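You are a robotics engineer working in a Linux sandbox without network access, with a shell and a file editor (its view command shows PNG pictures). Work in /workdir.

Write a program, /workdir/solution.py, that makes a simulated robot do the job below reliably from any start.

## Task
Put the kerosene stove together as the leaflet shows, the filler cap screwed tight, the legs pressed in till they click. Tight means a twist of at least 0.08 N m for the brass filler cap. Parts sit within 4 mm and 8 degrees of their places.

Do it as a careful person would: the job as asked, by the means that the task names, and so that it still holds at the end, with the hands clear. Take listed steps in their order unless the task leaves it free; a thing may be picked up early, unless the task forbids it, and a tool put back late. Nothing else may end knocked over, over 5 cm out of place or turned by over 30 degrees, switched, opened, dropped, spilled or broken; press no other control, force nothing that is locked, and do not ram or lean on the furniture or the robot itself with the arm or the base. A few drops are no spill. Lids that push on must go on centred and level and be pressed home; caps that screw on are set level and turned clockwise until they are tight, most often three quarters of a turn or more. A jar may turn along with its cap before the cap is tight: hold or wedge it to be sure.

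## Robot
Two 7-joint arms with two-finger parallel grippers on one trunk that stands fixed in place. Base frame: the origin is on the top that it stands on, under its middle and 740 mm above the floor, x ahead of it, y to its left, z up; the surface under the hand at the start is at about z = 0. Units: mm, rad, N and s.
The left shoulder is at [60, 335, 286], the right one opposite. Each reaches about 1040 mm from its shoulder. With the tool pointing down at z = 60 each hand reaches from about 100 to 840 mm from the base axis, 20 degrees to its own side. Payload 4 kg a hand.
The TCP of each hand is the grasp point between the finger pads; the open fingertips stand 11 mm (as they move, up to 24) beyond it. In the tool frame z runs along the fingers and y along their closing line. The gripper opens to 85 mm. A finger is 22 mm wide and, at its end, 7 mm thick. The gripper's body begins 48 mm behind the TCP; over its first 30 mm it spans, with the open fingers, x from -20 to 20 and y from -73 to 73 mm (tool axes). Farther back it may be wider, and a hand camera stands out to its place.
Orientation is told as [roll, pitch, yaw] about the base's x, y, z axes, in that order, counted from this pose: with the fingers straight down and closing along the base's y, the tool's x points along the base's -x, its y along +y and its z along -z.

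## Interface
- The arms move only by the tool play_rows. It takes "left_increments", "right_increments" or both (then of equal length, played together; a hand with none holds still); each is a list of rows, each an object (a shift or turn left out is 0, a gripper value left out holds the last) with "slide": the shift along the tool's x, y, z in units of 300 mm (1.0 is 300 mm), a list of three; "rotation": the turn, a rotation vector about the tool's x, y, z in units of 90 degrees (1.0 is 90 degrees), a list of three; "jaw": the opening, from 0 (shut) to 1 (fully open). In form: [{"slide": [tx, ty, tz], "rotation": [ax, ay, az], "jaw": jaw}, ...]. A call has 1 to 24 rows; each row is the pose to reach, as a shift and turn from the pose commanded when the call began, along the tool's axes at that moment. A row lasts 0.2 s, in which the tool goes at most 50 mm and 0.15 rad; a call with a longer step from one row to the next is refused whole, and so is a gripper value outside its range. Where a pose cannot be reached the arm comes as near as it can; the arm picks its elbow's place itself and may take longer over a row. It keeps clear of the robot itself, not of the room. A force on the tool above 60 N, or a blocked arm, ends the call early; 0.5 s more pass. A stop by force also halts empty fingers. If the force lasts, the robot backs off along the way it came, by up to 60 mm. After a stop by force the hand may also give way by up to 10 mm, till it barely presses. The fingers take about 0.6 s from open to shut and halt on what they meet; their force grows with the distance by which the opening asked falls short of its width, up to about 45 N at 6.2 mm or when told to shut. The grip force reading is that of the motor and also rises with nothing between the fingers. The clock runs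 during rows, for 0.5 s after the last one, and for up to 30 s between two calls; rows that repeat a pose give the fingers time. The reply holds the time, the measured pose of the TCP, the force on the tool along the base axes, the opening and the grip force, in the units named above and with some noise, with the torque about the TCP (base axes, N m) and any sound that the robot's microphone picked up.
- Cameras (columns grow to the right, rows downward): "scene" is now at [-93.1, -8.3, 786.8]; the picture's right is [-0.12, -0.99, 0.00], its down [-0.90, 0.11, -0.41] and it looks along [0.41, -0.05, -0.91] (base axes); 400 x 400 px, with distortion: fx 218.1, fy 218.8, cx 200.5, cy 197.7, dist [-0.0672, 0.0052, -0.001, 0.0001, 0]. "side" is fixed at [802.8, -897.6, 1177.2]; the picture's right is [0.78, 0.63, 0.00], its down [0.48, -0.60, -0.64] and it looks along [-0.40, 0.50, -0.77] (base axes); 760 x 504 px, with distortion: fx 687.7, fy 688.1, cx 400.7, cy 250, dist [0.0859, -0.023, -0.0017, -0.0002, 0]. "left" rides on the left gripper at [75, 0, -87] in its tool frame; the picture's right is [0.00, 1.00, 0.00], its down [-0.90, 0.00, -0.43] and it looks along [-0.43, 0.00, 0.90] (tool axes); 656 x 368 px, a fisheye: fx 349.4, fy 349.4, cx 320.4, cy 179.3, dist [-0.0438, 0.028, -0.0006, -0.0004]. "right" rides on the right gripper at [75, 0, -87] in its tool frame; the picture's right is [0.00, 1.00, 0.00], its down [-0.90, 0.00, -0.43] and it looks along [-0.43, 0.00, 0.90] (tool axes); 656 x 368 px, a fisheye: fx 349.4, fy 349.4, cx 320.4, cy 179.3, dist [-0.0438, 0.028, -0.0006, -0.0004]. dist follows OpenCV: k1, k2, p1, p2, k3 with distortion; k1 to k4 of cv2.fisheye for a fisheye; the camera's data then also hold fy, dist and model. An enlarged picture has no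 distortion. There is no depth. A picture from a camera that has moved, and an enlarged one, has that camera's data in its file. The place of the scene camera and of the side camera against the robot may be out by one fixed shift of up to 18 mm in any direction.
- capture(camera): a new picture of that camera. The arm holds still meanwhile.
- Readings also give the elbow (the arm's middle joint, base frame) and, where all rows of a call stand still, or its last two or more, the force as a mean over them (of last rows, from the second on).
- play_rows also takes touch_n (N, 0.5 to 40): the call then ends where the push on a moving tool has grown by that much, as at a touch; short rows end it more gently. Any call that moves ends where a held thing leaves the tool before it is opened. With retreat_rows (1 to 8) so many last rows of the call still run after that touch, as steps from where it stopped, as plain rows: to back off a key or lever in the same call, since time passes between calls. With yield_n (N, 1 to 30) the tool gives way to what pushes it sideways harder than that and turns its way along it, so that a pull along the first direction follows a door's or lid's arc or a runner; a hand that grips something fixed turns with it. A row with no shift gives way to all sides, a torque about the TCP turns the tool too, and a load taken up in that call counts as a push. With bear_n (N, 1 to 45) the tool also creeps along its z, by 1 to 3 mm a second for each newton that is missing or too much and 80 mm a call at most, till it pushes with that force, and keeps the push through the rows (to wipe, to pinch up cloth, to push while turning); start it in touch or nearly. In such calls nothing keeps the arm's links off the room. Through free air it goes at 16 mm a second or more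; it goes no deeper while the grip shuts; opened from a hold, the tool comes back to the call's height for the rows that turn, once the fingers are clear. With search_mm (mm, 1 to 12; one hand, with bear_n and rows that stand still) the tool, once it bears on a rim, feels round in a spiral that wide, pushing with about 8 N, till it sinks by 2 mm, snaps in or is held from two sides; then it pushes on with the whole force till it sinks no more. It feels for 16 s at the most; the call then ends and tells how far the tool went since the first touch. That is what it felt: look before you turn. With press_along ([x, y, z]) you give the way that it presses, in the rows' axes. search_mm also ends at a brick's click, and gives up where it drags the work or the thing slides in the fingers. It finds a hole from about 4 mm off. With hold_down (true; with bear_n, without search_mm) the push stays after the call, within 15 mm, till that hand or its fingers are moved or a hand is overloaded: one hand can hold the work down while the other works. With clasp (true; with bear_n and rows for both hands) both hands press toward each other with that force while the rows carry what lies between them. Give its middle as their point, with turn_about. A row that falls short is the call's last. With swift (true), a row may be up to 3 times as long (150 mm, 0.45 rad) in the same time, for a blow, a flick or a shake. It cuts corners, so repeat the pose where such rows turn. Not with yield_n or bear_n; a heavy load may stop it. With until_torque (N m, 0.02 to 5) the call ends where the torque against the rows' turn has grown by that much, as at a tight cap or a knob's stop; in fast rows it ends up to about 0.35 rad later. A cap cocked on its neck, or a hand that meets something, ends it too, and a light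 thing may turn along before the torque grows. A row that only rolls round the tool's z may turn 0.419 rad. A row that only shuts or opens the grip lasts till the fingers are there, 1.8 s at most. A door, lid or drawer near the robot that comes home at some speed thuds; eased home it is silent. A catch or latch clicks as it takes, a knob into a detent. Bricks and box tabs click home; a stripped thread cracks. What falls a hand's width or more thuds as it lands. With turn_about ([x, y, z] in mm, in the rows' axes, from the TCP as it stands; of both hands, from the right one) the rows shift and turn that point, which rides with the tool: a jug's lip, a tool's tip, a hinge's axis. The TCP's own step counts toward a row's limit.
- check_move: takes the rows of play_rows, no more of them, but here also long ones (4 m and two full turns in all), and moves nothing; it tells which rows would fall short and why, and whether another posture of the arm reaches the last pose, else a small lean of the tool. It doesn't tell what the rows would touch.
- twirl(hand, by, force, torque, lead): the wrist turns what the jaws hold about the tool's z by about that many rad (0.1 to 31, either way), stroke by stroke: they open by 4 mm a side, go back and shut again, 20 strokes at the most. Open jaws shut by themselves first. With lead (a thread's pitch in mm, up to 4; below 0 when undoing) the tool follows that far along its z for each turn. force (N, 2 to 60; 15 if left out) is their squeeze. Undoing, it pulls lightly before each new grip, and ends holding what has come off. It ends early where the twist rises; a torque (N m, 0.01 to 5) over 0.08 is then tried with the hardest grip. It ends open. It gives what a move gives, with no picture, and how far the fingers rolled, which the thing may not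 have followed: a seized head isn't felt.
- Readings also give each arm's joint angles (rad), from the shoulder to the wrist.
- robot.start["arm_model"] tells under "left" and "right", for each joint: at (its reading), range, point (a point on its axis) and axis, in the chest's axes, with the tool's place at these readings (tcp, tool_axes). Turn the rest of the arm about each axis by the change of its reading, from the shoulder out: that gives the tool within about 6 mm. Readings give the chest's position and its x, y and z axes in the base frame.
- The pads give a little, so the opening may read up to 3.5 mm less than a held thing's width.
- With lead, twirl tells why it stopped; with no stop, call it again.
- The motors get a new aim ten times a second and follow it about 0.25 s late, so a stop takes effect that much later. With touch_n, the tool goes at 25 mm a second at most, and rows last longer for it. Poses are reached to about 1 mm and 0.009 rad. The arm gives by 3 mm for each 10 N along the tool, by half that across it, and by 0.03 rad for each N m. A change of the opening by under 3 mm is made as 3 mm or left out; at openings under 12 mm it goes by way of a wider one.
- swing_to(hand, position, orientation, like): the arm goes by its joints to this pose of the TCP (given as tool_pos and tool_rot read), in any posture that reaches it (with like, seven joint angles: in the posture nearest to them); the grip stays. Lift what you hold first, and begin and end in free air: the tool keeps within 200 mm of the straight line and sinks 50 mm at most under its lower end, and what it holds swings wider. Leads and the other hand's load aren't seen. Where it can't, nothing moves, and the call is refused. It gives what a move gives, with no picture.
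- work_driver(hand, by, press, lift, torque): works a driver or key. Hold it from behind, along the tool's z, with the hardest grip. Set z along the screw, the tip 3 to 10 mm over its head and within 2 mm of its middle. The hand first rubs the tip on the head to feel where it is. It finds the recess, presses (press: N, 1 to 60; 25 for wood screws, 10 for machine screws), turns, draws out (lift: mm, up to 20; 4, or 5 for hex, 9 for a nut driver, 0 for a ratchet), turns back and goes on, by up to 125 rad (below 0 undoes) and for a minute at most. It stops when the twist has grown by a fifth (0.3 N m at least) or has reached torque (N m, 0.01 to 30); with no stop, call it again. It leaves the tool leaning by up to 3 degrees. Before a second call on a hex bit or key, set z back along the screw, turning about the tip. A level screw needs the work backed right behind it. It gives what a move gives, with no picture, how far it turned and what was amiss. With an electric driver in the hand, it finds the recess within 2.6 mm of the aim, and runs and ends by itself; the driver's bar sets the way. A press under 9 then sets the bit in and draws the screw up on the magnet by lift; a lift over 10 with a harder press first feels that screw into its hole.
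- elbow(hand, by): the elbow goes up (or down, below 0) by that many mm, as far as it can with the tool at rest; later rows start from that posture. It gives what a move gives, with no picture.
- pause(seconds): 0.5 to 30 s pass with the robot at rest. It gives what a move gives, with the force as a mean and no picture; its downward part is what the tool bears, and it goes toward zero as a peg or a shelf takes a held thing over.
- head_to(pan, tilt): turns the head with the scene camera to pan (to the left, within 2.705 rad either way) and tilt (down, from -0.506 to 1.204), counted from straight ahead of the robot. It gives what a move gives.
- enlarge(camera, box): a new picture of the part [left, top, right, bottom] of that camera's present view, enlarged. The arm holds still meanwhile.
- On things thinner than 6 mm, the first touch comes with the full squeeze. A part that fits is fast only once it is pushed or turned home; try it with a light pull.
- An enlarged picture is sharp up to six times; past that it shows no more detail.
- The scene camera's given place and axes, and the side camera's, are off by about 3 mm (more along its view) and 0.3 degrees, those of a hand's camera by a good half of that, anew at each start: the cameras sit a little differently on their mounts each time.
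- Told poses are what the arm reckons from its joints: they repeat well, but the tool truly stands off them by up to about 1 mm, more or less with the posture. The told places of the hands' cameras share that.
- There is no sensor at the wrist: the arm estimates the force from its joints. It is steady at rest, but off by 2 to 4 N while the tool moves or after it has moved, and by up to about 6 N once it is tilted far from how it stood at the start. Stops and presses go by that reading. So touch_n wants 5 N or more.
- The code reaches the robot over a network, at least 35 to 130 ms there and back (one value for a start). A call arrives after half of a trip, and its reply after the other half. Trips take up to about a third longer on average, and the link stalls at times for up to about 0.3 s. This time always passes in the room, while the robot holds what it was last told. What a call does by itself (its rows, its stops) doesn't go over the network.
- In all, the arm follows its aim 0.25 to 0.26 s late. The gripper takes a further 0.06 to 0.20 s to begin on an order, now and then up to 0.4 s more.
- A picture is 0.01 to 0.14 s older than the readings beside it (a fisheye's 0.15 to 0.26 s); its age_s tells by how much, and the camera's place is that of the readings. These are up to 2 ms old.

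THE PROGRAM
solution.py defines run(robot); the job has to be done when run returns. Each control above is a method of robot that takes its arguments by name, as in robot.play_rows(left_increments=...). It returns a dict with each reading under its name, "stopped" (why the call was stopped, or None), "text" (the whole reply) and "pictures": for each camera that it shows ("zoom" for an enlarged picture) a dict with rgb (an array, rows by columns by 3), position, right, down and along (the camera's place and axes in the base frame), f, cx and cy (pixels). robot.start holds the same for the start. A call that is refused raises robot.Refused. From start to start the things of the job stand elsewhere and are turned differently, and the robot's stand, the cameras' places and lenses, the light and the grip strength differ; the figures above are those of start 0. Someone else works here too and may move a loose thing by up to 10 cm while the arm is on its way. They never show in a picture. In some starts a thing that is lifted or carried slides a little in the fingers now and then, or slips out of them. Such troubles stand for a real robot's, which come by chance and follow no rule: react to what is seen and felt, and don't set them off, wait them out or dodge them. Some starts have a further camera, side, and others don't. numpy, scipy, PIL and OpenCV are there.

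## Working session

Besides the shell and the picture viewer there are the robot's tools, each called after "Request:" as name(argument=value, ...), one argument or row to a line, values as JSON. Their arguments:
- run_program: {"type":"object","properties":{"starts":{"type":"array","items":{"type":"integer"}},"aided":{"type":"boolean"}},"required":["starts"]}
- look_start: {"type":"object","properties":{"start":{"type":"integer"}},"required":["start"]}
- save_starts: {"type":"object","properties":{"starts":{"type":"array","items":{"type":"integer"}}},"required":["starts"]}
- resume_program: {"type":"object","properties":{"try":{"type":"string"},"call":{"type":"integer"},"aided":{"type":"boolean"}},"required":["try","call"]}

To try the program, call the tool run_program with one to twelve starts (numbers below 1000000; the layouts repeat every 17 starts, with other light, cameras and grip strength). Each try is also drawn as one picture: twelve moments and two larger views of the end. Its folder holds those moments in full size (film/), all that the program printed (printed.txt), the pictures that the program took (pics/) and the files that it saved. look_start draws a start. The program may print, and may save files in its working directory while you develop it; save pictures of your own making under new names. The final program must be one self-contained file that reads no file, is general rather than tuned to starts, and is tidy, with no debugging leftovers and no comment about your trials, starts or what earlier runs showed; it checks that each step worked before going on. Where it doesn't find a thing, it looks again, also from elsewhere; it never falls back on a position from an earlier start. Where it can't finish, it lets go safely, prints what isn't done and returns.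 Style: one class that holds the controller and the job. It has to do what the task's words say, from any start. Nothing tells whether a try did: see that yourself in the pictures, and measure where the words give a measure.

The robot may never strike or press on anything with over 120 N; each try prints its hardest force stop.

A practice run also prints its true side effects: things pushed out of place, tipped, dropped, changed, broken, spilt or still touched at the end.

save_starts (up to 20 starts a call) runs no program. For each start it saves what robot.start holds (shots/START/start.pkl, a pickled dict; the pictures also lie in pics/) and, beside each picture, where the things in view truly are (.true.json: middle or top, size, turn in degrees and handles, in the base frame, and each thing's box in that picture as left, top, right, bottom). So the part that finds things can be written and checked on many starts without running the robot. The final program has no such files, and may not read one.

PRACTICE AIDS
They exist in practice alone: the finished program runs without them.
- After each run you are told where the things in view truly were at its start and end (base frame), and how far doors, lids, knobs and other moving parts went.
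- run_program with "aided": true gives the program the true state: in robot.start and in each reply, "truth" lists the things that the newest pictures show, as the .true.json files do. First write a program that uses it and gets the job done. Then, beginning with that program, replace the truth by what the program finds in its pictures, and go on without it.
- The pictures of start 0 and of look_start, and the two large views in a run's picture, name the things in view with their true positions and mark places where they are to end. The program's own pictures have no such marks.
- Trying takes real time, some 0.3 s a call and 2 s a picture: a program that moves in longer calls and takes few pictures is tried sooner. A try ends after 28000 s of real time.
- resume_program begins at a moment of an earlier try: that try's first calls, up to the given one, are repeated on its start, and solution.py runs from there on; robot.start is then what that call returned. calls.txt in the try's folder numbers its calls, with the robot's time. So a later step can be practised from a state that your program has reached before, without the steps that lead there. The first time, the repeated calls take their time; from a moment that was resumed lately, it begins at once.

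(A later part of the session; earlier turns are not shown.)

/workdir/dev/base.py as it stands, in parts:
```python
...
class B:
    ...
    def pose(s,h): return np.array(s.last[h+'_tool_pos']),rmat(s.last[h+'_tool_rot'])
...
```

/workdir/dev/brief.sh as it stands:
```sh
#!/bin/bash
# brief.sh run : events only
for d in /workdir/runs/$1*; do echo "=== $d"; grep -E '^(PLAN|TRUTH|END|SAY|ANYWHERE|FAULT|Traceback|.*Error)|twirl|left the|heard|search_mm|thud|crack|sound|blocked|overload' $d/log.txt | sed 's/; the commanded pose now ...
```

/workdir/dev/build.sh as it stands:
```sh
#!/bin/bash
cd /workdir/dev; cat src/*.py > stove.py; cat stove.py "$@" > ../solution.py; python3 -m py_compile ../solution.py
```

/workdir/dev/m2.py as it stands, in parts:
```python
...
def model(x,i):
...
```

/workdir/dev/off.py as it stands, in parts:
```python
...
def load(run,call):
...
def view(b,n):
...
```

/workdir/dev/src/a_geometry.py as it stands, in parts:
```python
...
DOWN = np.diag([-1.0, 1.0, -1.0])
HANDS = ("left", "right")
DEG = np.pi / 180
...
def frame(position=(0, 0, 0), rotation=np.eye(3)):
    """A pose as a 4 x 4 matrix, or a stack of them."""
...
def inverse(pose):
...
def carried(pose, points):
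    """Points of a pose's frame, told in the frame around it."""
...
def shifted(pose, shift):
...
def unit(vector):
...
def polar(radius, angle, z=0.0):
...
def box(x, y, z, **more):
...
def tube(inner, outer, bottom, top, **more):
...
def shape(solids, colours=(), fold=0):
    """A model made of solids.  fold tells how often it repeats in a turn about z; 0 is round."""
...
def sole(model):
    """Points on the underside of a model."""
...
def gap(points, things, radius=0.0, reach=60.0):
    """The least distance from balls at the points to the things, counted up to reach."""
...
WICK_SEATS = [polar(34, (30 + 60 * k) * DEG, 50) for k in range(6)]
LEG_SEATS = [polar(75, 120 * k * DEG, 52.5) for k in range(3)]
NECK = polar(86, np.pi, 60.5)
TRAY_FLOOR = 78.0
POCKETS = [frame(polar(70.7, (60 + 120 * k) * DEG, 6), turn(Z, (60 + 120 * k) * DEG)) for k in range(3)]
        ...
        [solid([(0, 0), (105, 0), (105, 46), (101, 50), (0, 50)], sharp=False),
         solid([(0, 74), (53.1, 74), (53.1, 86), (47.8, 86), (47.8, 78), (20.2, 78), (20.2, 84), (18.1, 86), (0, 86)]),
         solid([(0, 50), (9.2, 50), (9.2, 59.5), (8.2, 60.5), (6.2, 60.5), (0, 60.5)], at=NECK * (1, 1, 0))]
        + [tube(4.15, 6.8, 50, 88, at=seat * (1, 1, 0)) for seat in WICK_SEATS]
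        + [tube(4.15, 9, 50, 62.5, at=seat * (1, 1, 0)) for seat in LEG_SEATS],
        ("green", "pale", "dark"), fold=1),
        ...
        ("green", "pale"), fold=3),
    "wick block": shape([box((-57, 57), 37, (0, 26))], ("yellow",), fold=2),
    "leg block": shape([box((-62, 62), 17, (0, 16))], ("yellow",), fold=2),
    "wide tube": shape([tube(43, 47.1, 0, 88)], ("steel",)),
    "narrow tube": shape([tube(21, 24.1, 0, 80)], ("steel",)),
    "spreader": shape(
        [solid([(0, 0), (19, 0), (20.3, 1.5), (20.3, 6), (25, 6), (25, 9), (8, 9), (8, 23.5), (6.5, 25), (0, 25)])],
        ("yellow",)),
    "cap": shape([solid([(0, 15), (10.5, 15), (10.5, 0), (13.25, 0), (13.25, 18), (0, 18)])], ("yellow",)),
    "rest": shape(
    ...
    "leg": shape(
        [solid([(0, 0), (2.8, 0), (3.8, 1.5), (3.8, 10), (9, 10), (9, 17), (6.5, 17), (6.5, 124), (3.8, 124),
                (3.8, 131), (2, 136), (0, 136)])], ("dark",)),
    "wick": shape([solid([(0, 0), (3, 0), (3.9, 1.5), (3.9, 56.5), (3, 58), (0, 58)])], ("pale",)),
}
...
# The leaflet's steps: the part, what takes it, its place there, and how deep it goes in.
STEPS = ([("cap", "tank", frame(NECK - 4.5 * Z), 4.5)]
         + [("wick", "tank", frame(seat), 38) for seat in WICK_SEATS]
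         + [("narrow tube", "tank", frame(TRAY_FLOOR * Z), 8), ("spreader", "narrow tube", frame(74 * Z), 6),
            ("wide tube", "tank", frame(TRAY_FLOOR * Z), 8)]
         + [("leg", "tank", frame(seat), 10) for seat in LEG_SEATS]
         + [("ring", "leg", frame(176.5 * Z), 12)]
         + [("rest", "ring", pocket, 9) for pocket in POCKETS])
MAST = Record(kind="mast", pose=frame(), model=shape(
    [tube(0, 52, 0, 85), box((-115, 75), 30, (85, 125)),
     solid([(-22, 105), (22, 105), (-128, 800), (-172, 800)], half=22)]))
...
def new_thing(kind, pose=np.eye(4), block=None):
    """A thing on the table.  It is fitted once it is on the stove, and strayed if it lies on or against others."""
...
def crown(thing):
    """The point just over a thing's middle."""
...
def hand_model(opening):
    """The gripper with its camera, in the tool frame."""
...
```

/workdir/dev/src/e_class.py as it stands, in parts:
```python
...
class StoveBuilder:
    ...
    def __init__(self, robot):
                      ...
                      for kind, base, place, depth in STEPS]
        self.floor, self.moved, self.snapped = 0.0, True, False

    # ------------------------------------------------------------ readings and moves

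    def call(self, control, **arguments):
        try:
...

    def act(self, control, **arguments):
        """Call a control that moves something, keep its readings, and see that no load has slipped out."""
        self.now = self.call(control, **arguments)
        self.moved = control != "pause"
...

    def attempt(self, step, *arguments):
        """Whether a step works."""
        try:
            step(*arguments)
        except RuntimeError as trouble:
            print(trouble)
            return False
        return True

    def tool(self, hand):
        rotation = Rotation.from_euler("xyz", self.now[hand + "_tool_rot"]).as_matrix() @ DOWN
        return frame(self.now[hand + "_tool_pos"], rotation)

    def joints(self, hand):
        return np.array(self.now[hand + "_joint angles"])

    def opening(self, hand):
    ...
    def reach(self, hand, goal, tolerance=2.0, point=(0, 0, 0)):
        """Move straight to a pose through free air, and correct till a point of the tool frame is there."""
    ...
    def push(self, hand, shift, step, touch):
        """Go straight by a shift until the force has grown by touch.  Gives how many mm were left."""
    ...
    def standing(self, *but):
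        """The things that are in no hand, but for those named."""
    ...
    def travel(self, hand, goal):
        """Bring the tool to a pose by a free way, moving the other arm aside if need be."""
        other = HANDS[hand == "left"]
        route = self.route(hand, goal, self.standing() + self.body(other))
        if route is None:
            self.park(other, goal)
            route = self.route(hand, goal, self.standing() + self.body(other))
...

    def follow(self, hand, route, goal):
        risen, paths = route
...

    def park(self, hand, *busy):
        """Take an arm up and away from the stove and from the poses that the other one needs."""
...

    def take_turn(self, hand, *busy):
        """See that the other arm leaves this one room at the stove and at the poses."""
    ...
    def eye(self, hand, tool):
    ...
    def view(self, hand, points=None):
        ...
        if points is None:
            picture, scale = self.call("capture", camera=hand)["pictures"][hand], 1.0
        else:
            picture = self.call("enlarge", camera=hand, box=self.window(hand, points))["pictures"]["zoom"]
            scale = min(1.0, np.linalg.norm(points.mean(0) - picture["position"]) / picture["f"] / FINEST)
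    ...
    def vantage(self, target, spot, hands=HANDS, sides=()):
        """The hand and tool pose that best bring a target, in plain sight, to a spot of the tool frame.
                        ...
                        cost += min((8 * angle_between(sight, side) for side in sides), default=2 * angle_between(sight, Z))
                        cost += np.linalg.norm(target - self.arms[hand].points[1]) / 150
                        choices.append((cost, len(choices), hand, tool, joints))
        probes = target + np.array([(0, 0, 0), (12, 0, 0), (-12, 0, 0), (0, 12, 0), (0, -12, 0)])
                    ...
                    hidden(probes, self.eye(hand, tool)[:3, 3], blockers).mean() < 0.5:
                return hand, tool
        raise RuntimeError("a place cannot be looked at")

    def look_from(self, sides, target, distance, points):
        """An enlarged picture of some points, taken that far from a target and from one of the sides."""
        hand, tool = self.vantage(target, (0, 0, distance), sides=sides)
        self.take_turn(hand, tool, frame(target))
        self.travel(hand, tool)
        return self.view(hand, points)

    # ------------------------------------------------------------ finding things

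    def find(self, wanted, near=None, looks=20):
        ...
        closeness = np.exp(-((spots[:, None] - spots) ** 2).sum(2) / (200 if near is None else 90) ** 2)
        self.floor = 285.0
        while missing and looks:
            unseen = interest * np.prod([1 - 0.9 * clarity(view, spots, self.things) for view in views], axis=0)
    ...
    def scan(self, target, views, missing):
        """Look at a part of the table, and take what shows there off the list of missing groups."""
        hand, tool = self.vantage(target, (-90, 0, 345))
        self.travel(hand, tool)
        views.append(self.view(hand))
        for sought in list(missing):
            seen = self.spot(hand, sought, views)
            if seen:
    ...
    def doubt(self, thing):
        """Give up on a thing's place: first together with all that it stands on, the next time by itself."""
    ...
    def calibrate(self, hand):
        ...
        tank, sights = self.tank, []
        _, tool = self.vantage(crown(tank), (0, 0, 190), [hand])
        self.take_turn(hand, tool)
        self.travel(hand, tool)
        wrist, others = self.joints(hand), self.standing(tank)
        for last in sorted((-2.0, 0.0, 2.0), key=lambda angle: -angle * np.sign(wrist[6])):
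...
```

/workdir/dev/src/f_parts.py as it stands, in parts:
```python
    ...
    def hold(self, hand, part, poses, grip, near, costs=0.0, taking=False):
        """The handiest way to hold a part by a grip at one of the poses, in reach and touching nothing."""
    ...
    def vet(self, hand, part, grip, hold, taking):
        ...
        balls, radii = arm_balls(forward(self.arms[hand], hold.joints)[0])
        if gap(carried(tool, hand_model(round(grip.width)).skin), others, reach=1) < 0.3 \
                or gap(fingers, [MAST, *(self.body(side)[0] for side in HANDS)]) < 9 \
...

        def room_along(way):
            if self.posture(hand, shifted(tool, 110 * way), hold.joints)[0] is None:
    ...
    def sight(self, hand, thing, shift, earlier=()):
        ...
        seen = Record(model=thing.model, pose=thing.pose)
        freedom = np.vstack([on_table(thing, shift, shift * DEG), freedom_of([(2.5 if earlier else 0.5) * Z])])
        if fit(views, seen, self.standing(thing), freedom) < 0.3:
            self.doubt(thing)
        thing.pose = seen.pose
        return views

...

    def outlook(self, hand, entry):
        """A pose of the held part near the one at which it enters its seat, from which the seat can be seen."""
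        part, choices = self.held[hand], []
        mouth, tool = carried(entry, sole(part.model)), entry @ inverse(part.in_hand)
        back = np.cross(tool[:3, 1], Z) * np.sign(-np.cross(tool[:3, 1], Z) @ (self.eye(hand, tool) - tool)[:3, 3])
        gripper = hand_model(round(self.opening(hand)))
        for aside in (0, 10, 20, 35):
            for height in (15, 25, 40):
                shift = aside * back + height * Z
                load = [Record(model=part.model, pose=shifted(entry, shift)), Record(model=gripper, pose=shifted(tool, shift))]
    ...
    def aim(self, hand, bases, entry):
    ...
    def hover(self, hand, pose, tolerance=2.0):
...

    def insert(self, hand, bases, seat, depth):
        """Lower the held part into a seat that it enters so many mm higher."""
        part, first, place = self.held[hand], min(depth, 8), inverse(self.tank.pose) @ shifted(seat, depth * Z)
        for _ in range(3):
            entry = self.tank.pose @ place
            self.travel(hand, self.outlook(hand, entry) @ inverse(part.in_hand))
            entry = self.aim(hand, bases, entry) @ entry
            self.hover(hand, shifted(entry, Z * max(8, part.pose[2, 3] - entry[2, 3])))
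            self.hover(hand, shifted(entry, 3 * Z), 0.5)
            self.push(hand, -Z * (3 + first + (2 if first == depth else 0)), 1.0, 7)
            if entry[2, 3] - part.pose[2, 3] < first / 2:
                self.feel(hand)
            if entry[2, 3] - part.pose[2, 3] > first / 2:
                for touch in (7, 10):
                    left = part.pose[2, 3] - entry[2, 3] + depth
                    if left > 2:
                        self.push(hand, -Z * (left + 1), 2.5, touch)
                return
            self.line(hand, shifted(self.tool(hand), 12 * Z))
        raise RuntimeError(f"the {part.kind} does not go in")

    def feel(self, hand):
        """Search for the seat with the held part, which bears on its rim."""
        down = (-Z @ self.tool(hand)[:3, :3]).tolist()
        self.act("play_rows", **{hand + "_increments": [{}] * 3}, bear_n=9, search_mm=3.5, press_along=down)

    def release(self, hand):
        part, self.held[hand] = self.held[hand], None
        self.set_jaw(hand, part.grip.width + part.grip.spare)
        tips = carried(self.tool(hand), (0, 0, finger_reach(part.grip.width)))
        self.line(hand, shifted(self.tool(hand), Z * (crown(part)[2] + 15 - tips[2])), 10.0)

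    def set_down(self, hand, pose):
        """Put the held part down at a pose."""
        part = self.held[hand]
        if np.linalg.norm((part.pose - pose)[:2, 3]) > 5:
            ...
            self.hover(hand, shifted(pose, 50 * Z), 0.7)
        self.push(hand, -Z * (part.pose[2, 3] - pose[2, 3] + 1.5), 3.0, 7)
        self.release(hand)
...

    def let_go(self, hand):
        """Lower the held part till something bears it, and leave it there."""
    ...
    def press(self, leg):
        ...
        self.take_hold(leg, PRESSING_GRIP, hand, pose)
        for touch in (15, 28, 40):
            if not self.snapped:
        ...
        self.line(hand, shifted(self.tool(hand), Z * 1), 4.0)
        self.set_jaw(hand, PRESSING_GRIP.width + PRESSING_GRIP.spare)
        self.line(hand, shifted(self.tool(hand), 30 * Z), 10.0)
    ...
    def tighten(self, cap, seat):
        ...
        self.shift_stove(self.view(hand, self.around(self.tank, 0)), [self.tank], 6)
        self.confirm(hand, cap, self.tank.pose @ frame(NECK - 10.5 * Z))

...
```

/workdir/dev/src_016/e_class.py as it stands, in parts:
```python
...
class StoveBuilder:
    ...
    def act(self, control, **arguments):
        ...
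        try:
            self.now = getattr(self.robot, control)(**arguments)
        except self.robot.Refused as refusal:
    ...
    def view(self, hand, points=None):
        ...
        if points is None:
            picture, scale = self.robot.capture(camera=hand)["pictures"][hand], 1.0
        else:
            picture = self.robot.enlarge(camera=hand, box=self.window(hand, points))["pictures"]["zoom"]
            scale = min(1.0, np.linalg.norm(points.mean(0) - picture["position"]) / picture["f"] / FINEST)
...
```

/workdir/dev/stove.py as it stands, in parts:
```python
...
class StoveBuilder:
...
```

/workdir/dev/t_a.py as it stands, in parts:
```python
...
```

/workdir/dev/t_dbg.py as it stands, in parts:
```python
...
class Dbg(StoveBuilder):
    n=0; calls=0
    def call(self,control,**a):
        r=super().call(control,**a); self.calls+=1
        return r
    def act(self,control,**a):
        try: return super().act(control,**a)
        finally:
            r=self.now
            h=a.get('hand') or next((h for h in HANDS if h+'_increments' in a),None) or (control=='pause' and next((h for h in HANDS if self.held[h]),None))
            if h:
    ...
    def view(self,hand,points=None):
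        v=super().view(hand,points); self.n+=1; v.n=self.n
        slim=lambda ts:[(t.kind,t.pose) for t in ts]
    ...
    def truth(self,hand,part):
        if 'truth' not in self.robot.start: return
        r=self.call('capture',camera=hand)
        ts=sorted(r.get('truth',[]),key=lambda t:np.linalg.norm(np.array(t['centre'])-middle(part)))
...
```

```bash
cd /workdir/dev; cat > t_b.py <<'E'
def run(robot):
    b=builder(robot)
    try:
        b.set_jaw('right',17); b.set_jaw('left',17)
        for hand in HANDS: b.line(hand, shifted(b.tool(hand), Z * max(0, 370 - b.tool(hand)[2, 3])))
        b.park('left',frame((300,100,0)))
        hand='right'; out=[]
        base=np.array([60.,335,0]); 
        for target,name in ((base,'base'),(np.zeros(3),'mast')):
          for bearing in (-60,-20) if name=='base' else (-30,20):
            for z in (60,160,260):
              for lean in (0,25):
                for yaw in range(0,360,45):
                    d=polar(1,bearing*DEG)
                    poses=[tool_pose(target+d*r+z*Z,yaw*DEG,lean*DEG) for r in np.arange(230,40,-9)]
                    poses=[shifted(poses[0],Z*(330-z))]+poses
                    T=b.tool(hand); rows=[]
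                    for p in poses:
                        m=inverse(T)@p
                        rows.append({'slide':(m[:3,3]/300).tolist(),'rotation':(Rotation.from_matrix(m[:3,:3]).as_rotvec()/(np.pi/2)).tolist()})
                    try: t=robot.check_move(right_increments=rows)['text']
                    except robot.Refused as e: t='REFUSED '+str(e)
                    log(name,bearing,z,lean,yaw,t); out.append((name,bearing,z,lean,yaw,poses,t))
        pickle.dump((out,{k:x for k,x in b.now.items() if k not in('pictures','text')}),open('probe.pkl','wb'))
        b.checkpoint('x')
    except Exception: log(traceback.format_exc())
E
./build.sh t_dbg.py t_b.py
```

```text
(no output)
```

Request:
run_program(
  starts=[6],
  aided=true,
)

```text
start 6: the program ran to its end; ended at 19 s after 197 calls; force stops 0; side effects: none; picture: runs/021_start6/film.png
truly, at the start (base frame, mm): stiff wick middle [164.0, 323.0, 33.0], turned -125.0 degrees; stiff wick middle [196.0, 300.0, 33.0], turned -125.0 degrees; stiff wick middle [141.0, 291.0, 33.0], turned -125.0 degrees; stiff wick middle [173.0, 268.0, 33.0], turned -125.0 degrees; stiff wick middle [118.0, 258.0, 33.0], turned -125.0 degrees; stiff wick middle [150.0, 235.0, 33.0], turned -125.0 degrees; narrow flame tube middle [384.0, 289.0, 40.0], turned -144.0 degrees; brass flame spreader middle [41.0, 431.0, 13.0], turned -43.0 degrees; wide flame tube middle [363.0, 406.0, 44.0], turned 55.0 degrees; stove top ring middle [341.0, -101.0, 8.0], turned -90.0 degrees; iron pot rest middle [177.0, -323.0, 15.0], turned 141.0 degrees; iron pot rest middle [29.0, -106.0, 15.0], turned -41.0 degrees; iron pot rest middle [121.0, -211.0, 15.0], turned -66.0 degrees; brass filler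 cap middle [138.0, 520.0, 9.0], turned -96.0 degrees; stove leg middle [146.0, 23.0, 74.0], turned -119.0 degrees; stove leg middle [124.0, -17.0, 74.0], turned -119.0 degrees
truly, at the end (base frame, mm): stiff wick middle [164.0, 323.0, 33.0], turned -125.0 degrees; stiff wick middle [196.0, 300.0, 33.0], turned -125.0 degrees; stiff wick middle [141.0, 291.0, 33.0], turned -125.0 degrees; stiff wick middle [173.0, 268.0, 33.0], turned -125.0 degrees; stiff wick middle [118.0, 258.0, 33.0], turned -125.0 degrees; stiff wick middle [150.0, 235.0, 33.0], turned -125.0 degrees; narrow flame tube middle [384.0, 289.0, 40.0], turned -144.0 degrees; brass flame spreader middle [41.0, 431.0, 13.0], turned -43.0 degrees; wide flame tube middle [363.0, 406.0, 44.0], turned 55.0 degrees; stove top ring middle [341.0, -101.0, 8.0], turned -90.0 degrees; iron pot rest middle [177.0, -323.0, 15.0], turned 141.0 degrees; iron pot rest middle [29.0, -106.0, 15.0], turned -41.0 degrees; iron pot rest middle [121.0, -211.0, 15.0], turned -66.0 degrees; brass filler cap middle [138.0, 520.0, 9.0], turned -96.0 degrees; stove leg middle [146.0, 23.0, 74.0], turned -119.0 degrees; stove leg middle [124.0, -17.0, 74.0], turned -119.0 degrees
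```

```bash
cd /workdir/runs/021*; wc log.txt; grep -v '^  #' log.txt | head -30 | cut -c1-600
```

```text
  198  8820 39991 log.txt
base -60 60 0 0 right hand would fall short: row 14, 15, 16, 17, 18, 19, 20, 21, 22, 23 (row 14: the arm would meet the other arm; short by 3.0 mm and 0.0 rad; no clear posture reaches the last pose from here)
base -60 60 0 45 right hand would fall short: row 15, 16, 17, 18, 19, 20, 21, 22, 23 (row 15: the arm would meet the robot's body; short by 11.0 mm and 0.0 rad; no clear posture reaches the last pose from here)
base -60 60 0 90 right hand would fall short: row 16, 17, 18, 19, 20, 21, 22, 23 (row 16: the arm would meet the other arm; short by 8.0 mm and 0.0 rad; no clear posture reaches the last pose from here)
base -60 60 0 135 right hand would fall short: row 1, 2, 3, 4, 5, 6, 7, 8, 9, 10, 11, 12, 13, 14, 15, 16, 17, 18, 19, 20, 21, 22, 23 (row 1: joint 6, 7 at its end (1 is at the shoulder); short by 29.0 mm and 0.279 rad; no clear posture reaches the last pose from here)
base -60 60 0 180 right hand would fall short: row 1, 2, 3, 4, 5, 6, 7, 8, 9, 10, 11, 12, 13, 14, 15, 16, 17, 18, 19, 20, 21, 22, 23 (row 1: joint 6, 7 at its end (1 is at the shoulder); short by 93.0 mm and 1.169 rad; no clear posture reaches the last pose from here)
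base -60 60 0 225 right hand would fall short: row 15, 16, 17, 18, 19, 20, 21, 22, 23 (row 15: the arm would meet the robot's body; short by 11.0 mm and 0.0 rad; no clear posture reaches the last pose from here)
base -60 60 0 270 right hand would fall short: row 12, 13, 14, 15, 16, 17, 18, 19, 20, 21, 22, 23 (row 12: the arm would meet the robot's body; short by 5.0 mm and 0.0 rad; no clear posture reaches the last pose from here)
base -60 60 0 315 right hand would fall short: row 11, 12, 13, 14, 15, 16, 17, 18, 19, 20, 21, 22, 23 (row 11: the arm would meet the robot's body; short by 5.0 mm and 0.0 rad; no clear posture reaches the last pose from here)
base -60 60 25 0 right hand would fall short: row 13, 14, 15, 16, 17, 18, 19, 20, 21, 22, 23 (row 13: the arm would meet the robot's body; short by 3.0 mm and 0.0 rad; no clear posture reaches the last pose from here)
base -60 60 25 45 right hand would fall short: row 17, 18, 19, 20, 21, 22, 23 (row 17: the arm would meet the robot's body; short by 10.0 mm and 0.0 rad; no clear posture reaches the last pose from here)
base -60 60 25 90 right hand would fall short: row 19, 20, 21, 22, 23 (row 19: the arm would meet the robot's body; short by 7.0 mm and 0.0 rad; no clear posture reaches the last pose from here)
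base -60 60 25 135 right hand would fall short: row 1, 2, 3, 4, 5, 6, 7, 8, 9, 10, 11, 12, 13, 14, 15, 16, 17, 18, 19, 20, 21, 22, 23 (row 1: joint 6, 7 at its end (1 is at the shoulder); short by 10.0 mm and 0.087 rad; no clear posture reaches the last pose from here)
base -60 60 25 180 right hand would fall short: row 1, 2, 3, 4, 5, 6, 7, 8, 9, 10, 11, 12, 13, 14, 15, 16, 17, 18, 19, 20, 21, 22, 23 (row 1: joint 6, 7 at its end (1 is at the shoulder); short by 83.0 mm and 1.047 rad; no clear posture reaches the last pose from here)
base -60 60 25 225 right hand would fall short: row 14, 15, 16, 17, 18, 19, 20, 21, 22, 23 (row 14: the arm would meet the robot's body; short by 7.0 mm and 0.0 rad; no clear posture reaches the last pose from here)
base -60 60 25 270 right hand would fall short: row 1, 6, 7, 8, 9, 10, 11, 12, 13, 14, 15, 16, 17, 18, 19, 20, 21, 22, 23 (row 1: joint 6 at its end (1 is at the shoulder); short by 4.0 mm and 0.035 rad; no clear posture reaches the last pose from here)
base -60 60 25 315 right hand would fall short: row 4, 5, 6, 7, 8, 9, 10, 11, 12, 13, 14, 15, 16, 17, 18, 19, 20, 21, 22, 23 (row 4: the arm would meet the other arm; short by 9.0 mm and 0.0 rad; no clear posture reaches the last pose from here)
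base -60 160 0 0 right hand would fall short: row 14, 15, 16, 17, 18, 19, 20, 21, 22, 23 (row 14: the arm would meet the other arm; short by 10.0 mm and 0.0 rad; no clear posture reaches the last pose from here)
base -60 160 0 45 right hand would fall short: row 14, 15, 16, 17, 18, 19, 20, 21, 22, 23 (row 14: the arm would meet the other arm; short by 8.0 mm and 0.0 rad; no clear posture reaches the last pose from here)
base -60 160 0 90 right hand would fall short: row 15, 16, 17, 18, 19, 20, 21, 22, 23 (row 15: the arm would meet the other arm; short by 11.0 mm and 0.0 rad; no clear posture reaches the last pose from here)
base -60 160 0 135 right hand would fall short: row 1, 2, 3, 4, 5, 6, 7, 8, 9, 10, 11, 12, 13, 14, 15, 16, 17, 18, 19, 20, 21, 22, 23 (row 1: joint 6, 7 at its end (1 is at the shoulder); short by 29.0 mm and 0.279 rad; no clear posture reaches the last pose from here)
base -60 160 0 180 right hand would fall short: row 1, 2, 3, 4, 5, 6, 7, 8, 9, 10, 11, 12, 13, 14, 15, 16, 17, 18, 19, 20, 21, 22, 23 (row 1: joint 6, 7 at its end (1 is at the shoulder); short by 93.0 mm and 1.169 rad; no clear posture reaches the last pose from here)
base -60 160 0 225 right hand would fall short: row 14, 15, 16, 17, 18, 19, 20, 21, 22, 23 (row 14: the arm would meet the other arm; short by 8.0 mm and 0.0 rad; no clear posture reaches the last pose from here)
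base -60 160 0 270 right hand would fall short: row 11, 12, 13, 14, 15, 16, 17, 18, 19, 20, 21, 22, 23 (row 11: the arm would meet the other arm; short by 6.0 mm and 0.0 rad; no clear posture reaches the last pose from here)
base -60 160 0 315 right hand would fall short: row 10, 11, 12, 13, 14, 15, 16, 17, 18, 19, 20, 21, 22, 23 (row 10: the arm would meet the other arm; short by 6.0 mm and 0.0 rad; no clear posture reaches the last pose from here)
base -60 160 25 0 right hand would fall short: row 13, 14, 15, 16, 17, 18, 19, 20, 21, 22, 23 (row 13: the arm would meet the other arm; short by 8.0 mm and 0.0 rad; no clear posture reaches the last pose from here)
base -60 160 25 45 right hand would fall short: row 16, 17, 18, 19, 20, 21, 22, 23 (row 16: the arm would meet the other arm; short by 8.0 mm and 0.0 rad; no clear posture reaches the last pose from here)
base -60 160 25 90 right hand would fall short: row 19, 20, 21, 22, 23 (row 19: the arm would meet the other arm; short by 10.0 mm and 0.0 rad; no clear posture reaches the last pose from here)
base -60 160 25 135 right hand would fall short: row 1, 2, 3, 4, 5, 6, 7, 8, 9, 10, 11, 12, 13, 14, 15, 16, 17, 18, 19, 20, 21, 22, 23 (row 1: joint 6, 7 at its end (1 is at the shoulder); short by 10.0 mm and 0.087 rad; no clear posture reaches the last pose from here)
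base -60 160 25 180 right hand would fall short: row 1, 2, 3, 4, 5, 6, 7, 8, 9, 10, 11, 12, 13, 14, 15, 16, 17, 18, 19, 20, 21, 22, 23 (row 1: joint 6, 7 at its end (1 is at the shoulder); short by 83.0 mm and 1.047 rad; no clear posture reaches the last pose from here)
base -60 160 25 225 right hand would fall short: row 14, 15, 16, 17, 18, 19, 20, 21, 22, 23 (row 14: the arm would meet the other arm; short by 9.0 mm and 0.0 rad; no clear posture reaches the last pose from here)
```

```bash
cd /workdir/dev; cat > x1.py <<'E'
from off import *
d=glob.glob('/workdir/runs/021*')[0]
c=int(glob.glob(d+'/ck*')[0][-8:-4]); b=load('021',c)
out,now=pickle.load(open(d+'/probe.pkl','rb'))
import collections
tab=collections.defaultdict(list)
for name,bearing,z,lean,yaw,poses,t in out:
    m=re.search(r'\(row (\d+): the arm would meet (the other arm|the robot.s body|.*?);',t)
    if not m or int(m[1])<3: tab[name,bearing,z,lean].append('   .     '); continue
    p=poses[int(m[1])-2]
    j=b.posture('right',p,b.joints('right'))[0]
    if j is None: tab[name,bearing,z,lean].append('   ?     '); continue
    ob=b.body('left')[:1] if name=='base' else [MAST]
    pts=carried(p,hand_model(17).skin); balls,radii=arm_balls(forward(b.arms['right'],j)[0])
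    tab[name,bearing,z,lean].append('%3d/%3d%s '%(gap(pts,ob,reach=99),gap(balls[:,6:],ob,radii[6:],reach=99),m[2][4]))
for k,v in tab.items(): print(*('%4s'%q for q in k),*v)
E
python3 x1.py
```

```text
base  -60   60    0  13/ 33o    0/ 24r    6/ 15o     .         .        0/ 24r    5/ 51r    6/ 60r 
base  -60   60   25   5/ 22r   -1/ 33r    7/ 42r     .         .        6/ 32r     .       18/  2o 
base  -60  160    0  15/ 35o    9/ 35o   15/ 26o     .         .        9/ 35o   15/ 62o   16/ 71o 
base  -60  160   25   7/ 24o    7/ 43o    8/ 44o     .         .        8/ 34o     .       11/ 41o 
base  -60  260    0  10/ 57o   12/ 64o   11/ 41o     .         .       12/ 64o   11/ 46o   11/ 64o 
base  -60  260   25  17/ 53o    9/ 63o   18/ 71o     .         .       17/ 62o     .        7/ 60o 
base  -20   60    0   3/ 53r    5/ 26r     .         .         .        5/ 26r    1/ 26r    0/ 44r 
base  -20   60   25  28/ 20o    0/ 21r    5/ 39r     .         .         .         .         .     
base  -20  160    0  12/ 64o   14/ 37o     .         .         .        7/ 28o   11/ 37o    9/ 55o 
base  -20  160   25   4/ 38o   10/ 31o    7/ 41r     .         .         .         .         .     
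base  -20  260    0  11/ 66o    8/ 59o     .         .         .        8/ 59o   13/ 66o   12/ 47o 
base  -20  260   25  16/ 64o   11/ 53o   16/ 68o     .         .         .         .         .     
mast  -30   60    0 -17/ 18r  -19/ 27r  -12/ 18r  -17/  9r     .      -19/ 27r  -12/ 18r  -12/ 27r 
mast  -30   60   25    .         .         .         .         .      -19/ 26r  -19/ 19r  -19/  4r 
mast  -30  160    0  -3/ 30r     .       -9/ 22r     .         .         .       -9/ 22r  -17/ 22r 
mast  -30  160   25 -11/-13r     .         .         .         .         .       -8/ 27r  -18/  4r 
mast  -30  260    0 -12/ 36r     .         .         .         .         .         .         .     
mast  -30  260   25 -20/-17r  -13/ 13r     .         .         .         .         .         .     
mast   20   60    0  -6/ 35r  -19/ 22r  -19/ 22r     .         .      -17/ 13r  -19/ 22r  -19/ 22r 
mast   20   60   25 -18/-14r  -17/ 10r     ?         .         .       -1/ 38r   -6/ 38r  -19/ 17r 
mast   20  160    0 -10/ 43r  -17/ 18r   -8/ 26r     .         .         .       -8/ 26r     .     
mast   20  160   25 -19/-21r  -18/-23r  -10/ 26r     .         .         .         .      -14/  4r 
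mast   20  260    0 -19/ 39r     .         .         .         .         .         .         .     
mast   20  260   25 -18/-20r     .         .         .         .         .         .         .     
```

```bash
cd /workdir/dev; python3 - <<'E'
p='src/a_geometry.py'; s=open(p).read()
def rep(a,b):
    global s
    assert s.count(a)==1,(a,s.count(a)); s=s.replace(a,b)
rep('120 * k * DEG, 52.5)','120 * k * DEG, 52)')
rep('NECK = polar(86, np.pi, 60.5)','NECK = polar(86, np.pi, 62)')
rep('TRAY_FLOOR = 78.0','TRAY_FLOOR = 79.0')
rep('[(0, 74), (53.1, 74), (53.1, 86), (47.8, 86), (47.8, 78), (20.2, 78), (20.2, 84), (18.1, 86), (0, 86)]','[(0, 75), (53, 75), (53, 87), (47.8, 87), (47.8, 79), (20.2, 79), (20.2, 84), (18, 87), (0, 87)]')
rep('[(0, 50), (9.2, 50), (9.2, 59.5), (8.2, 60.5), (6.2, 60.5), (0, 60.5)]','[(0, 50), (9, 50), (9, 60.8), (8, 62), (6.2, 62), (0, 62)]')
rep('tube(4.15, 6.8, 50, 88,','tube(4.3, 6.5, 50, 89,')
rep('tube(4.15, 9, 50, 62.5,','tube(4.3, 9, 50, 64,')
rep('tube(43, 47.1, 0, 88)','tube(42.8, 47, 0, 88)')
rep('tube(21, 24.1, 0, 80)','tube(21, 24, 0, 80)')
rep('(20.3, 6), (25, 6), (25, 9), (8, 9), (8, 23.5)','(20.3, 7), (25, 7), (25, 10), (8, 10), (8, 23.3)')
rep('[(0, 15), (10.5, 15), (10.5, 0)','[(0, 12), (10.5, 12), (10.5, 0)')
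rep('(3.8, 10), (9, 10), (9, 17), (6.5, 17)','(3.8, 12), (9, 12), (9, 19.7), (6.5, 19.7)')
rep('(3.9, 56.5)','(3.9, 56)')
rep('frame(NECK - 4.5 * Z), 4.5)','frame(NECK - 6 * Z), 6)')
rep('frame(seat), 38)','frame(seat), 39)')
rep('frame(74 * Z), 6)','frame(73 * Z), 7)')
rep('frame(seat), 10)','frame(seat), 12)')
rep('frame(176.5 * Z)','frame(176 * Z)')
open(p,'w').write(s)
E
./build.sh t_dbg.py t_a.py; cat > x1.py <<'E'
from off import *
import itertools
for run in ('020_start5','020_start10'):
  txt=open('/workdir/runs/%s/log.txt'%run).read()
  c=int(re.findall(r'CHECKPOINT (\d+) step 1 ',txt)[0]); b=load(run,c)
  for kind,pin,z0 in (('leg block','leg',6),('wick block','wick',4)):
    for m in list(re.finditer(r'fit (%s) \[(\d+), (\d+)\] s=(\S+) at \[([^\]]*)\]'%pin,txt)):
      if float(m[5].split()[2])>20: continue
      vs=[view(b,int(m[2])),view(b,int(m[3]))]
      for v in vs: v.pose=v.pose@frame((0,0,-0.75))
      th=[new_thing(k,T) for k,T in vs[1].things]; blk=[t for t in th if t.kind==kind][0]; oth=[t for t in th if t is not blk]
      H=blk.model.high; res=[]
      for h in H[2]+np.array([-2,-1,0,1,2,3]):
        t=Record(model=shape([box((-H[0],H[0]),H[1],(0,h))]),pose=blk.pose)
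        res.append(round(fit(vs,t,oth,on_table(t,4,2*DEG)),2))
      print(run,kind,m[2],res)
E
python3 x1.py
```

```text
020_start5 leg block 86 [0.55, 0.61, 0.66, 0.68, 0.66, 0.61]
020_start5 leg block 92 [0.56, 0.59, 0.61, 0.6, 0.58, 0.57]
020_start5 leg block 98 [0.56, 0.62, 0.66, 0.66, 0.62, 0.54]
020_start5 wick block 45 [0.57, 0.6, 0.63, 0.68, 0.72, 0.73]
020_start5 wick block 49 [0.48, 0.51, 0.58, 0.66, 0.71, 0.73]
020_start5 wick block 53 [0.54, 0.57, 0.63, 0.68, 0.69, 0.67]
020_start5 wick block 57 [0.74, 0.76, 0.78, 0.82, 0.82, 0.83]
020_start5 wick block 61 [0.59, 0.61, 0.61, 0.63, 0.62, 0.61]
020_start5 wick block 65 [0.62, 0.64, 0.65, 0.67, 0.67, 0.66]
020_start10 leg block 86 [0.52, 0.6, 0.58, 0.61, 0.6, 0.47]
020_start10 leg block 92 [0.73, 0.74, 0.73, 0.71, 0.66, 0.59]
020_start10 leg block 98 [0.46, 0.49, 0.55, 0.64, 0.56, 0.45]
020_start10 wick block 50 [0.41, 0.46, 0.5, 0.57, 0.64, 0.63]
020_start10 wick block 54 [0.47, 0.53, 0.56, 0.58, 0.72, 0.77]
020_start10 wick block 58 [0.5, 0.54, 0.59, 0.62, 0.66, 0.66]
020_start10 wick block 62 [0.52, 0.56, 0.61, 0.64, 0.71, 0.7]
020_start10 wick block 66 [0.64, 0.67, 0.69, 0.69, 0.75, 0.76]
020_start10 wick block 70 [0.48, 0.48, 0.49, 0.56, 0.61, 0.67]
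```

```bash
cd /workdir/dev; cat > ed.py <<'E'
class Ed:
    def __init__(s,p): s.p='/workdir/dev/src/'+p; s.s=open(s.p).read()
    def rep(s,a,b):
        assert s.s.count(a)==1,(a,s.s.count(a)); s.s=s.s.replace(a,b); return s
    def span(s,a,b,new):
        assert s.s.count(a)==1,(a,s.s.count(a)); i=s.s.index(a); j=s.s.index(b,i+1); s.s=s.s[:i]+new+s.s[j:]; return s
    def save(s): open(s.p,'w').write(s.s)
E
python3 - <<'E'
from ed import Ed
e=Ed('a_geometry.py'); e.rep('37, (0, 26))','37, (0, 28))').rep('17, (0, 16))','17, (0, 17.5))').save()
e=Ed('e_class.py')
e.span('    def call(self, control','    def act(','')
e.rep('self.now = self.call(control, **arguments)','self.now = getattr(self.robot, control)(**arguments)')
e.rep('self.call("capture", camera=hand)','self.robot.capture(camera=hand)')
e.rep('self.call("enlarge", camera=hand, box','self.robot.enlarge(camera=hand, box')
e.span('    def attempt(self','    def tool(','''    def attempt(self, step, *arguments):
        """Whether a step works.  If not, the pose last gone to is shunned from then on."""
        try:
            step(*arguments)
        except (RuntimeError, self.robot.Refused) as trouble:
            print(trouble)
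            self.shunned += self.goals[-1:]
            return False
        return True

    def dislike(self, hand, tool):
        """A cost for tool poses that are like, or right under, those at which something went wrong."""
        return 3 * sum(side == hand and np.linalg.norm((pose - tool)[:2, 3]) < 30 and np.abs(pose - tool)[:3, :3].max() < 0.4
                       for side, pose in self.shunned)

''')
e.rep('''        self.floor, self.moved, self.snapped = 0.0, True, False
''','''        self.goals, self.shunned = [], []
        self.floor, self.moved, self.snapped = 0.0, True, False
''')
e.rep('''        other = HANDS[hand == "left"]
        route = self.route(hand, goal, self.standing() + self.body(other))
''','''        other = HANDS[hand == "left"]
        self.goals.append((hand, goal))
        route = self.route(hand, goal, self.standing() + self.body(other))
''')
e.span('    def follow(self','    def park(','''    def swing(self, hand, first, last):
        """Go from one posture to another by the joints or, where the robot will not, in short straight moves."""
        tools = forward(self.arms[hand], np.linspace(first, last, int(np.abs(last - first).max() / 0.2) + 2))[1]
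        angles = Rotation.from_matrix(tools[-1, :3, :3] @ DOWN).as_euler("xyz")
        try:
            self.act("swing_to", hand=hand, position=tools[-1, :3, 3].tolist(), orientation=angles.tolist(), like=last.tolist())
        except self.robot.Refused:
            for tool in tools[1:]:
                self.reach(hand, tool, 5.0)
        else:
            if self.now["stopped"]:
                raise RuntimeError(f"the {hand} hand was stopped: {self.now['stopped']}")

    def follow(self, hand, route, goal):
        risen, paths = route
        self.reach(hand, risen, 5.0)
        for path in paths:
            stops = np.linspace(path[0], path[-1], int(np.abs(path[-1] - path[0])[:6].max() / 1.1) + 2)
            for first, last in zip(stops, stops[1:]):
                self.swing(hand, first, last)
        self.reach(hand, goal, 3.0)

''')
e.rep('''cost += np.linalg.norm(target - self.arms[hand].points[1]) / 150
''','''cost += np.linalg.norm(target - self.arms[hand].points[1]) / 150 + self.dislike(hand, tool)
''')
e.rep('''                return hand, tool
        raise RuntimeError("a place cannot be looked at")
''','''                return hand, tool
        return None, None

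    def go_to_see(self, target, spot, hands=HANDS, sides=()):
        """Take a camera to a vantage on a target.  Gives its hand."""
        hand, tool = self.vantage(target, spot, hands, sides)
        if not hand:
            raise RuntimeError("a place cannot be looked at")
        self.take_turn(hand, tool, frame(target))
        self.travel(hand, tool)
        return hand
''')
e.span('''        hand, tool = self.vantage(target, (0, 0, distance), sides=sides)''','''
    # ------------------------------------------------------------ finding''','''        return self.view(self.go_to_see(target, (0, 0, distance), sides=sides), points)
''')
e.rep('''        _, tool = self.vantage(crown(tank), (0, 0, 190), [hand])
        self.take_turn(hand, tool)
        self.travel(hand, tool)
''','''        self.go_to_see(crown(tank), (0, 0, 190), [hand])
''')
e.rep('''        self.floor = 285.0
        while''','''        self.floor = max(sought.model.high[2] for sought in missing) + 20
        while''')
e.rep('''        hand, tool = self.vantage(target, (-90, 0, 345))
        self.travel(hand, tool)
''','''        hand, tool = self.vantage(target, (-90, 0, 345))
        if not hand:
            return
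        self.travel(hand, tool)
''')
e.save()
e=Ed('f_parts.py')
e.span('''        if gap(carried(tool, hand_model(round(grip.width)).skin), others, reach=1)''','''        def room_along''','''        from_robot = gap(fingers, [MAST, *(self.body(side)[0] for side in HANDS)], reach=35)
        if from_robot < 12 or gap(balls[:, 6:], [MAST, *others], radii[6:]) < 11 \\
                or gap(carried(tool, hand_model(round(grip.width)).skin), others, reach=1) < 0.3:
            return False
        hold.cost += (35 - from_robot) / 10 + self.dislike(hand, tool)

''')
e.span('''        freedom = np.vstack([on_table(thing, shift, shift * DEG), freedom_of([(2.5''','''        thing.pose = seen.pose
        return views''','''        freedom = np.vstack([on_table(thing, shift, shift * DEG), freedom_of([(1.2 if earlier else 0.3) * Z])])
        fit(views, seen, self.standing(thing), freedom)
        if refine(views[-1:], Record(**vars(seen)), self.standing(thing), freedom) < 0.3:
            self.doubt(thing)
''')
e.rep('''    def outlook(self, hand, entry):
        """A pose of the held part near the one at which it enters its seat, from which the seat can be seen."""
        part, choices = self.held[hand], []
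        mouth, tool = carried(entry, sole(part.model)), entry @ inverse(part.in_hand)
        back = np.cross(tool[:3, 1], Z) * np.sign(-np.cross(tool[:3, 1], Z) @ (self.eye(hand, tool) - tool)[:3, 3])
''','''    def ahead(self, hand, tool):
        """The level direction in which a hand's camera looks past the fingers."""
        level = unit(np.cross(tool[:3, 1], Z))
        return level * np.sign(level @ (tool - self.eye(hand, tool))[:3, 3])

    def outlook(self, hand, entry):
        """A pose of the held part near the one at which it enters its seat, from which the seat can be seen."""
        part, choices = self.held[hand], []
        mouth, tool = carried(entry, sole(part.model)), entry @ inverse(part.in_hand)
''')
e.rep('shift = aside * back + height * Z','shift = aside * self.ahead(hand, tool) + height * Z')
e.span('''    def insert(self''','''    def release(''','''    def insert(self, hand, bases, seat, depth):
        """Lower the held part into a seat that it enters so many mm higher.

        After a miss it aims anew, a little farther or nearer, which is what the camera judges worst.
        """
        part, first, place = self.held[hand], min(depth, 8), inverse(self.tank.pose) @ shifted(seat, depth * Z)
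        for farther in (0.0, 0.0, 1.4, -1.4, 2.8, -2.8):
            entry = self.tank.pose @ place
            self.travel(hand, self.outlook(hand, entry) @ inverse(part.in_hand))
            entry = shifted(self.aim(hand, bases, entry) @ entry, farther * self.ahead(hand, self.tool(hand)))
            self.hover(hand, shifted(entry, Z * max(8, part.pose[2, 3] - entry[2, 3])))
            self.hover(hand, shifted(entry, 3 * Z), 0.5)
            self.push(hand, -Z * (3 + first + (2 if first == depth else 0)), 1.0, 7)
            if entry[2, 3] - part.pose[2, 3] < first / 2:
                self.feel(hand)
            if entry[2, 3] - part.pose[2, 3] > first / 2:
                for touch in (7, 10):
                    left = part.pose[2, 3] - entry[2, 3] + depth
                    if left > 2:
                        self.push(hand, -Z * (left + 1), 2.5, touch)
                return
            self.line(hand, shifted(self.tool(hand), 16 * Z))
        raise RuntimeError(f"the {part.kind} does not go in")

    def bear(self, hand, force, **options):
        """Press straight down with a force."""
        down = (-Z @ self.tool(hand)[:3, :3]).tolist()
        self.act("play_rows", **{hand + "_increments": [{}] * 10}, bear_n=force, press_along=down, **options)

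    def feel(self, hand):
        """Search for the seat with the held part, which bears on its rim."""
        self.bear(hand, 9, search_mm=3.5)
        self.bear(hand, 2)

''')
e.span('''        self.push(hand, -Z * (part.pose[2, 3] - pose[2, 3] + 1.5), 3.0, 7)''','''    def let_go''','''        if self.push(hand, -Z * (part.pose[2, 3] - pose[2, 3] + 1.5), 3.0, 7) > 6:
            self.feel(hand)
            if self.push(hand, -Z * (part.pose[2, 3] - pose[2, 3] + 1.5), 3.0, 7) > 6:
                raise RuntimeError(f"the {part.kind} does not go down where it should")
        self.release(hand)
        part.pose = pose

''')
e.span('''        for touch in (15, 28, 40):''','''        self.set_jaw(hand, PRESSING''','''        for force in (20, 32, 45):
            if not self.snapped:
                self.bear(hand, force)
        if not self.snapped:
            self.line(hand, shifted(self.tool(hand), -10 * Z), 0.5)
        self.bear(hand, 2)
''')
e.rep('''frame(NECK - 10.5 * Z))''','''frame(NECK - 12 * Z))''')
e.save()
s=open('t_dbg.py').read()
s=s.replace('''    def call(self,control,**a):
        r=super().call(control,**a); self.calls+=1
        return r
    def act(self,control,**a):
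        try: return''','''    def act(self,control,**a):
        before=self.now
        try: return''').replace('''            r=self.now
''','''            r=self.now; self.calls+=r is not before
            if r is before: log('REFUSED',control,a if control=='swing_to' else '')
''').replace("self.n+=1; v.n","self.n+=1; self.calls+=1; v.n").replace("r=self.call('capture',camera=hand)","r=self.robot.capture(camera=hand); self.calls+=1")
open('t_dbg.py','w').write(s)
E
sed -i 's/SAY|ANYWHERE/SAY|REFUSED|ANYWHERE/' say.sh brief.sh; ./build.sh t_dbg.py t_a.py; grep -n 'self.call(' src/*.py
```

```text
(no output)
```

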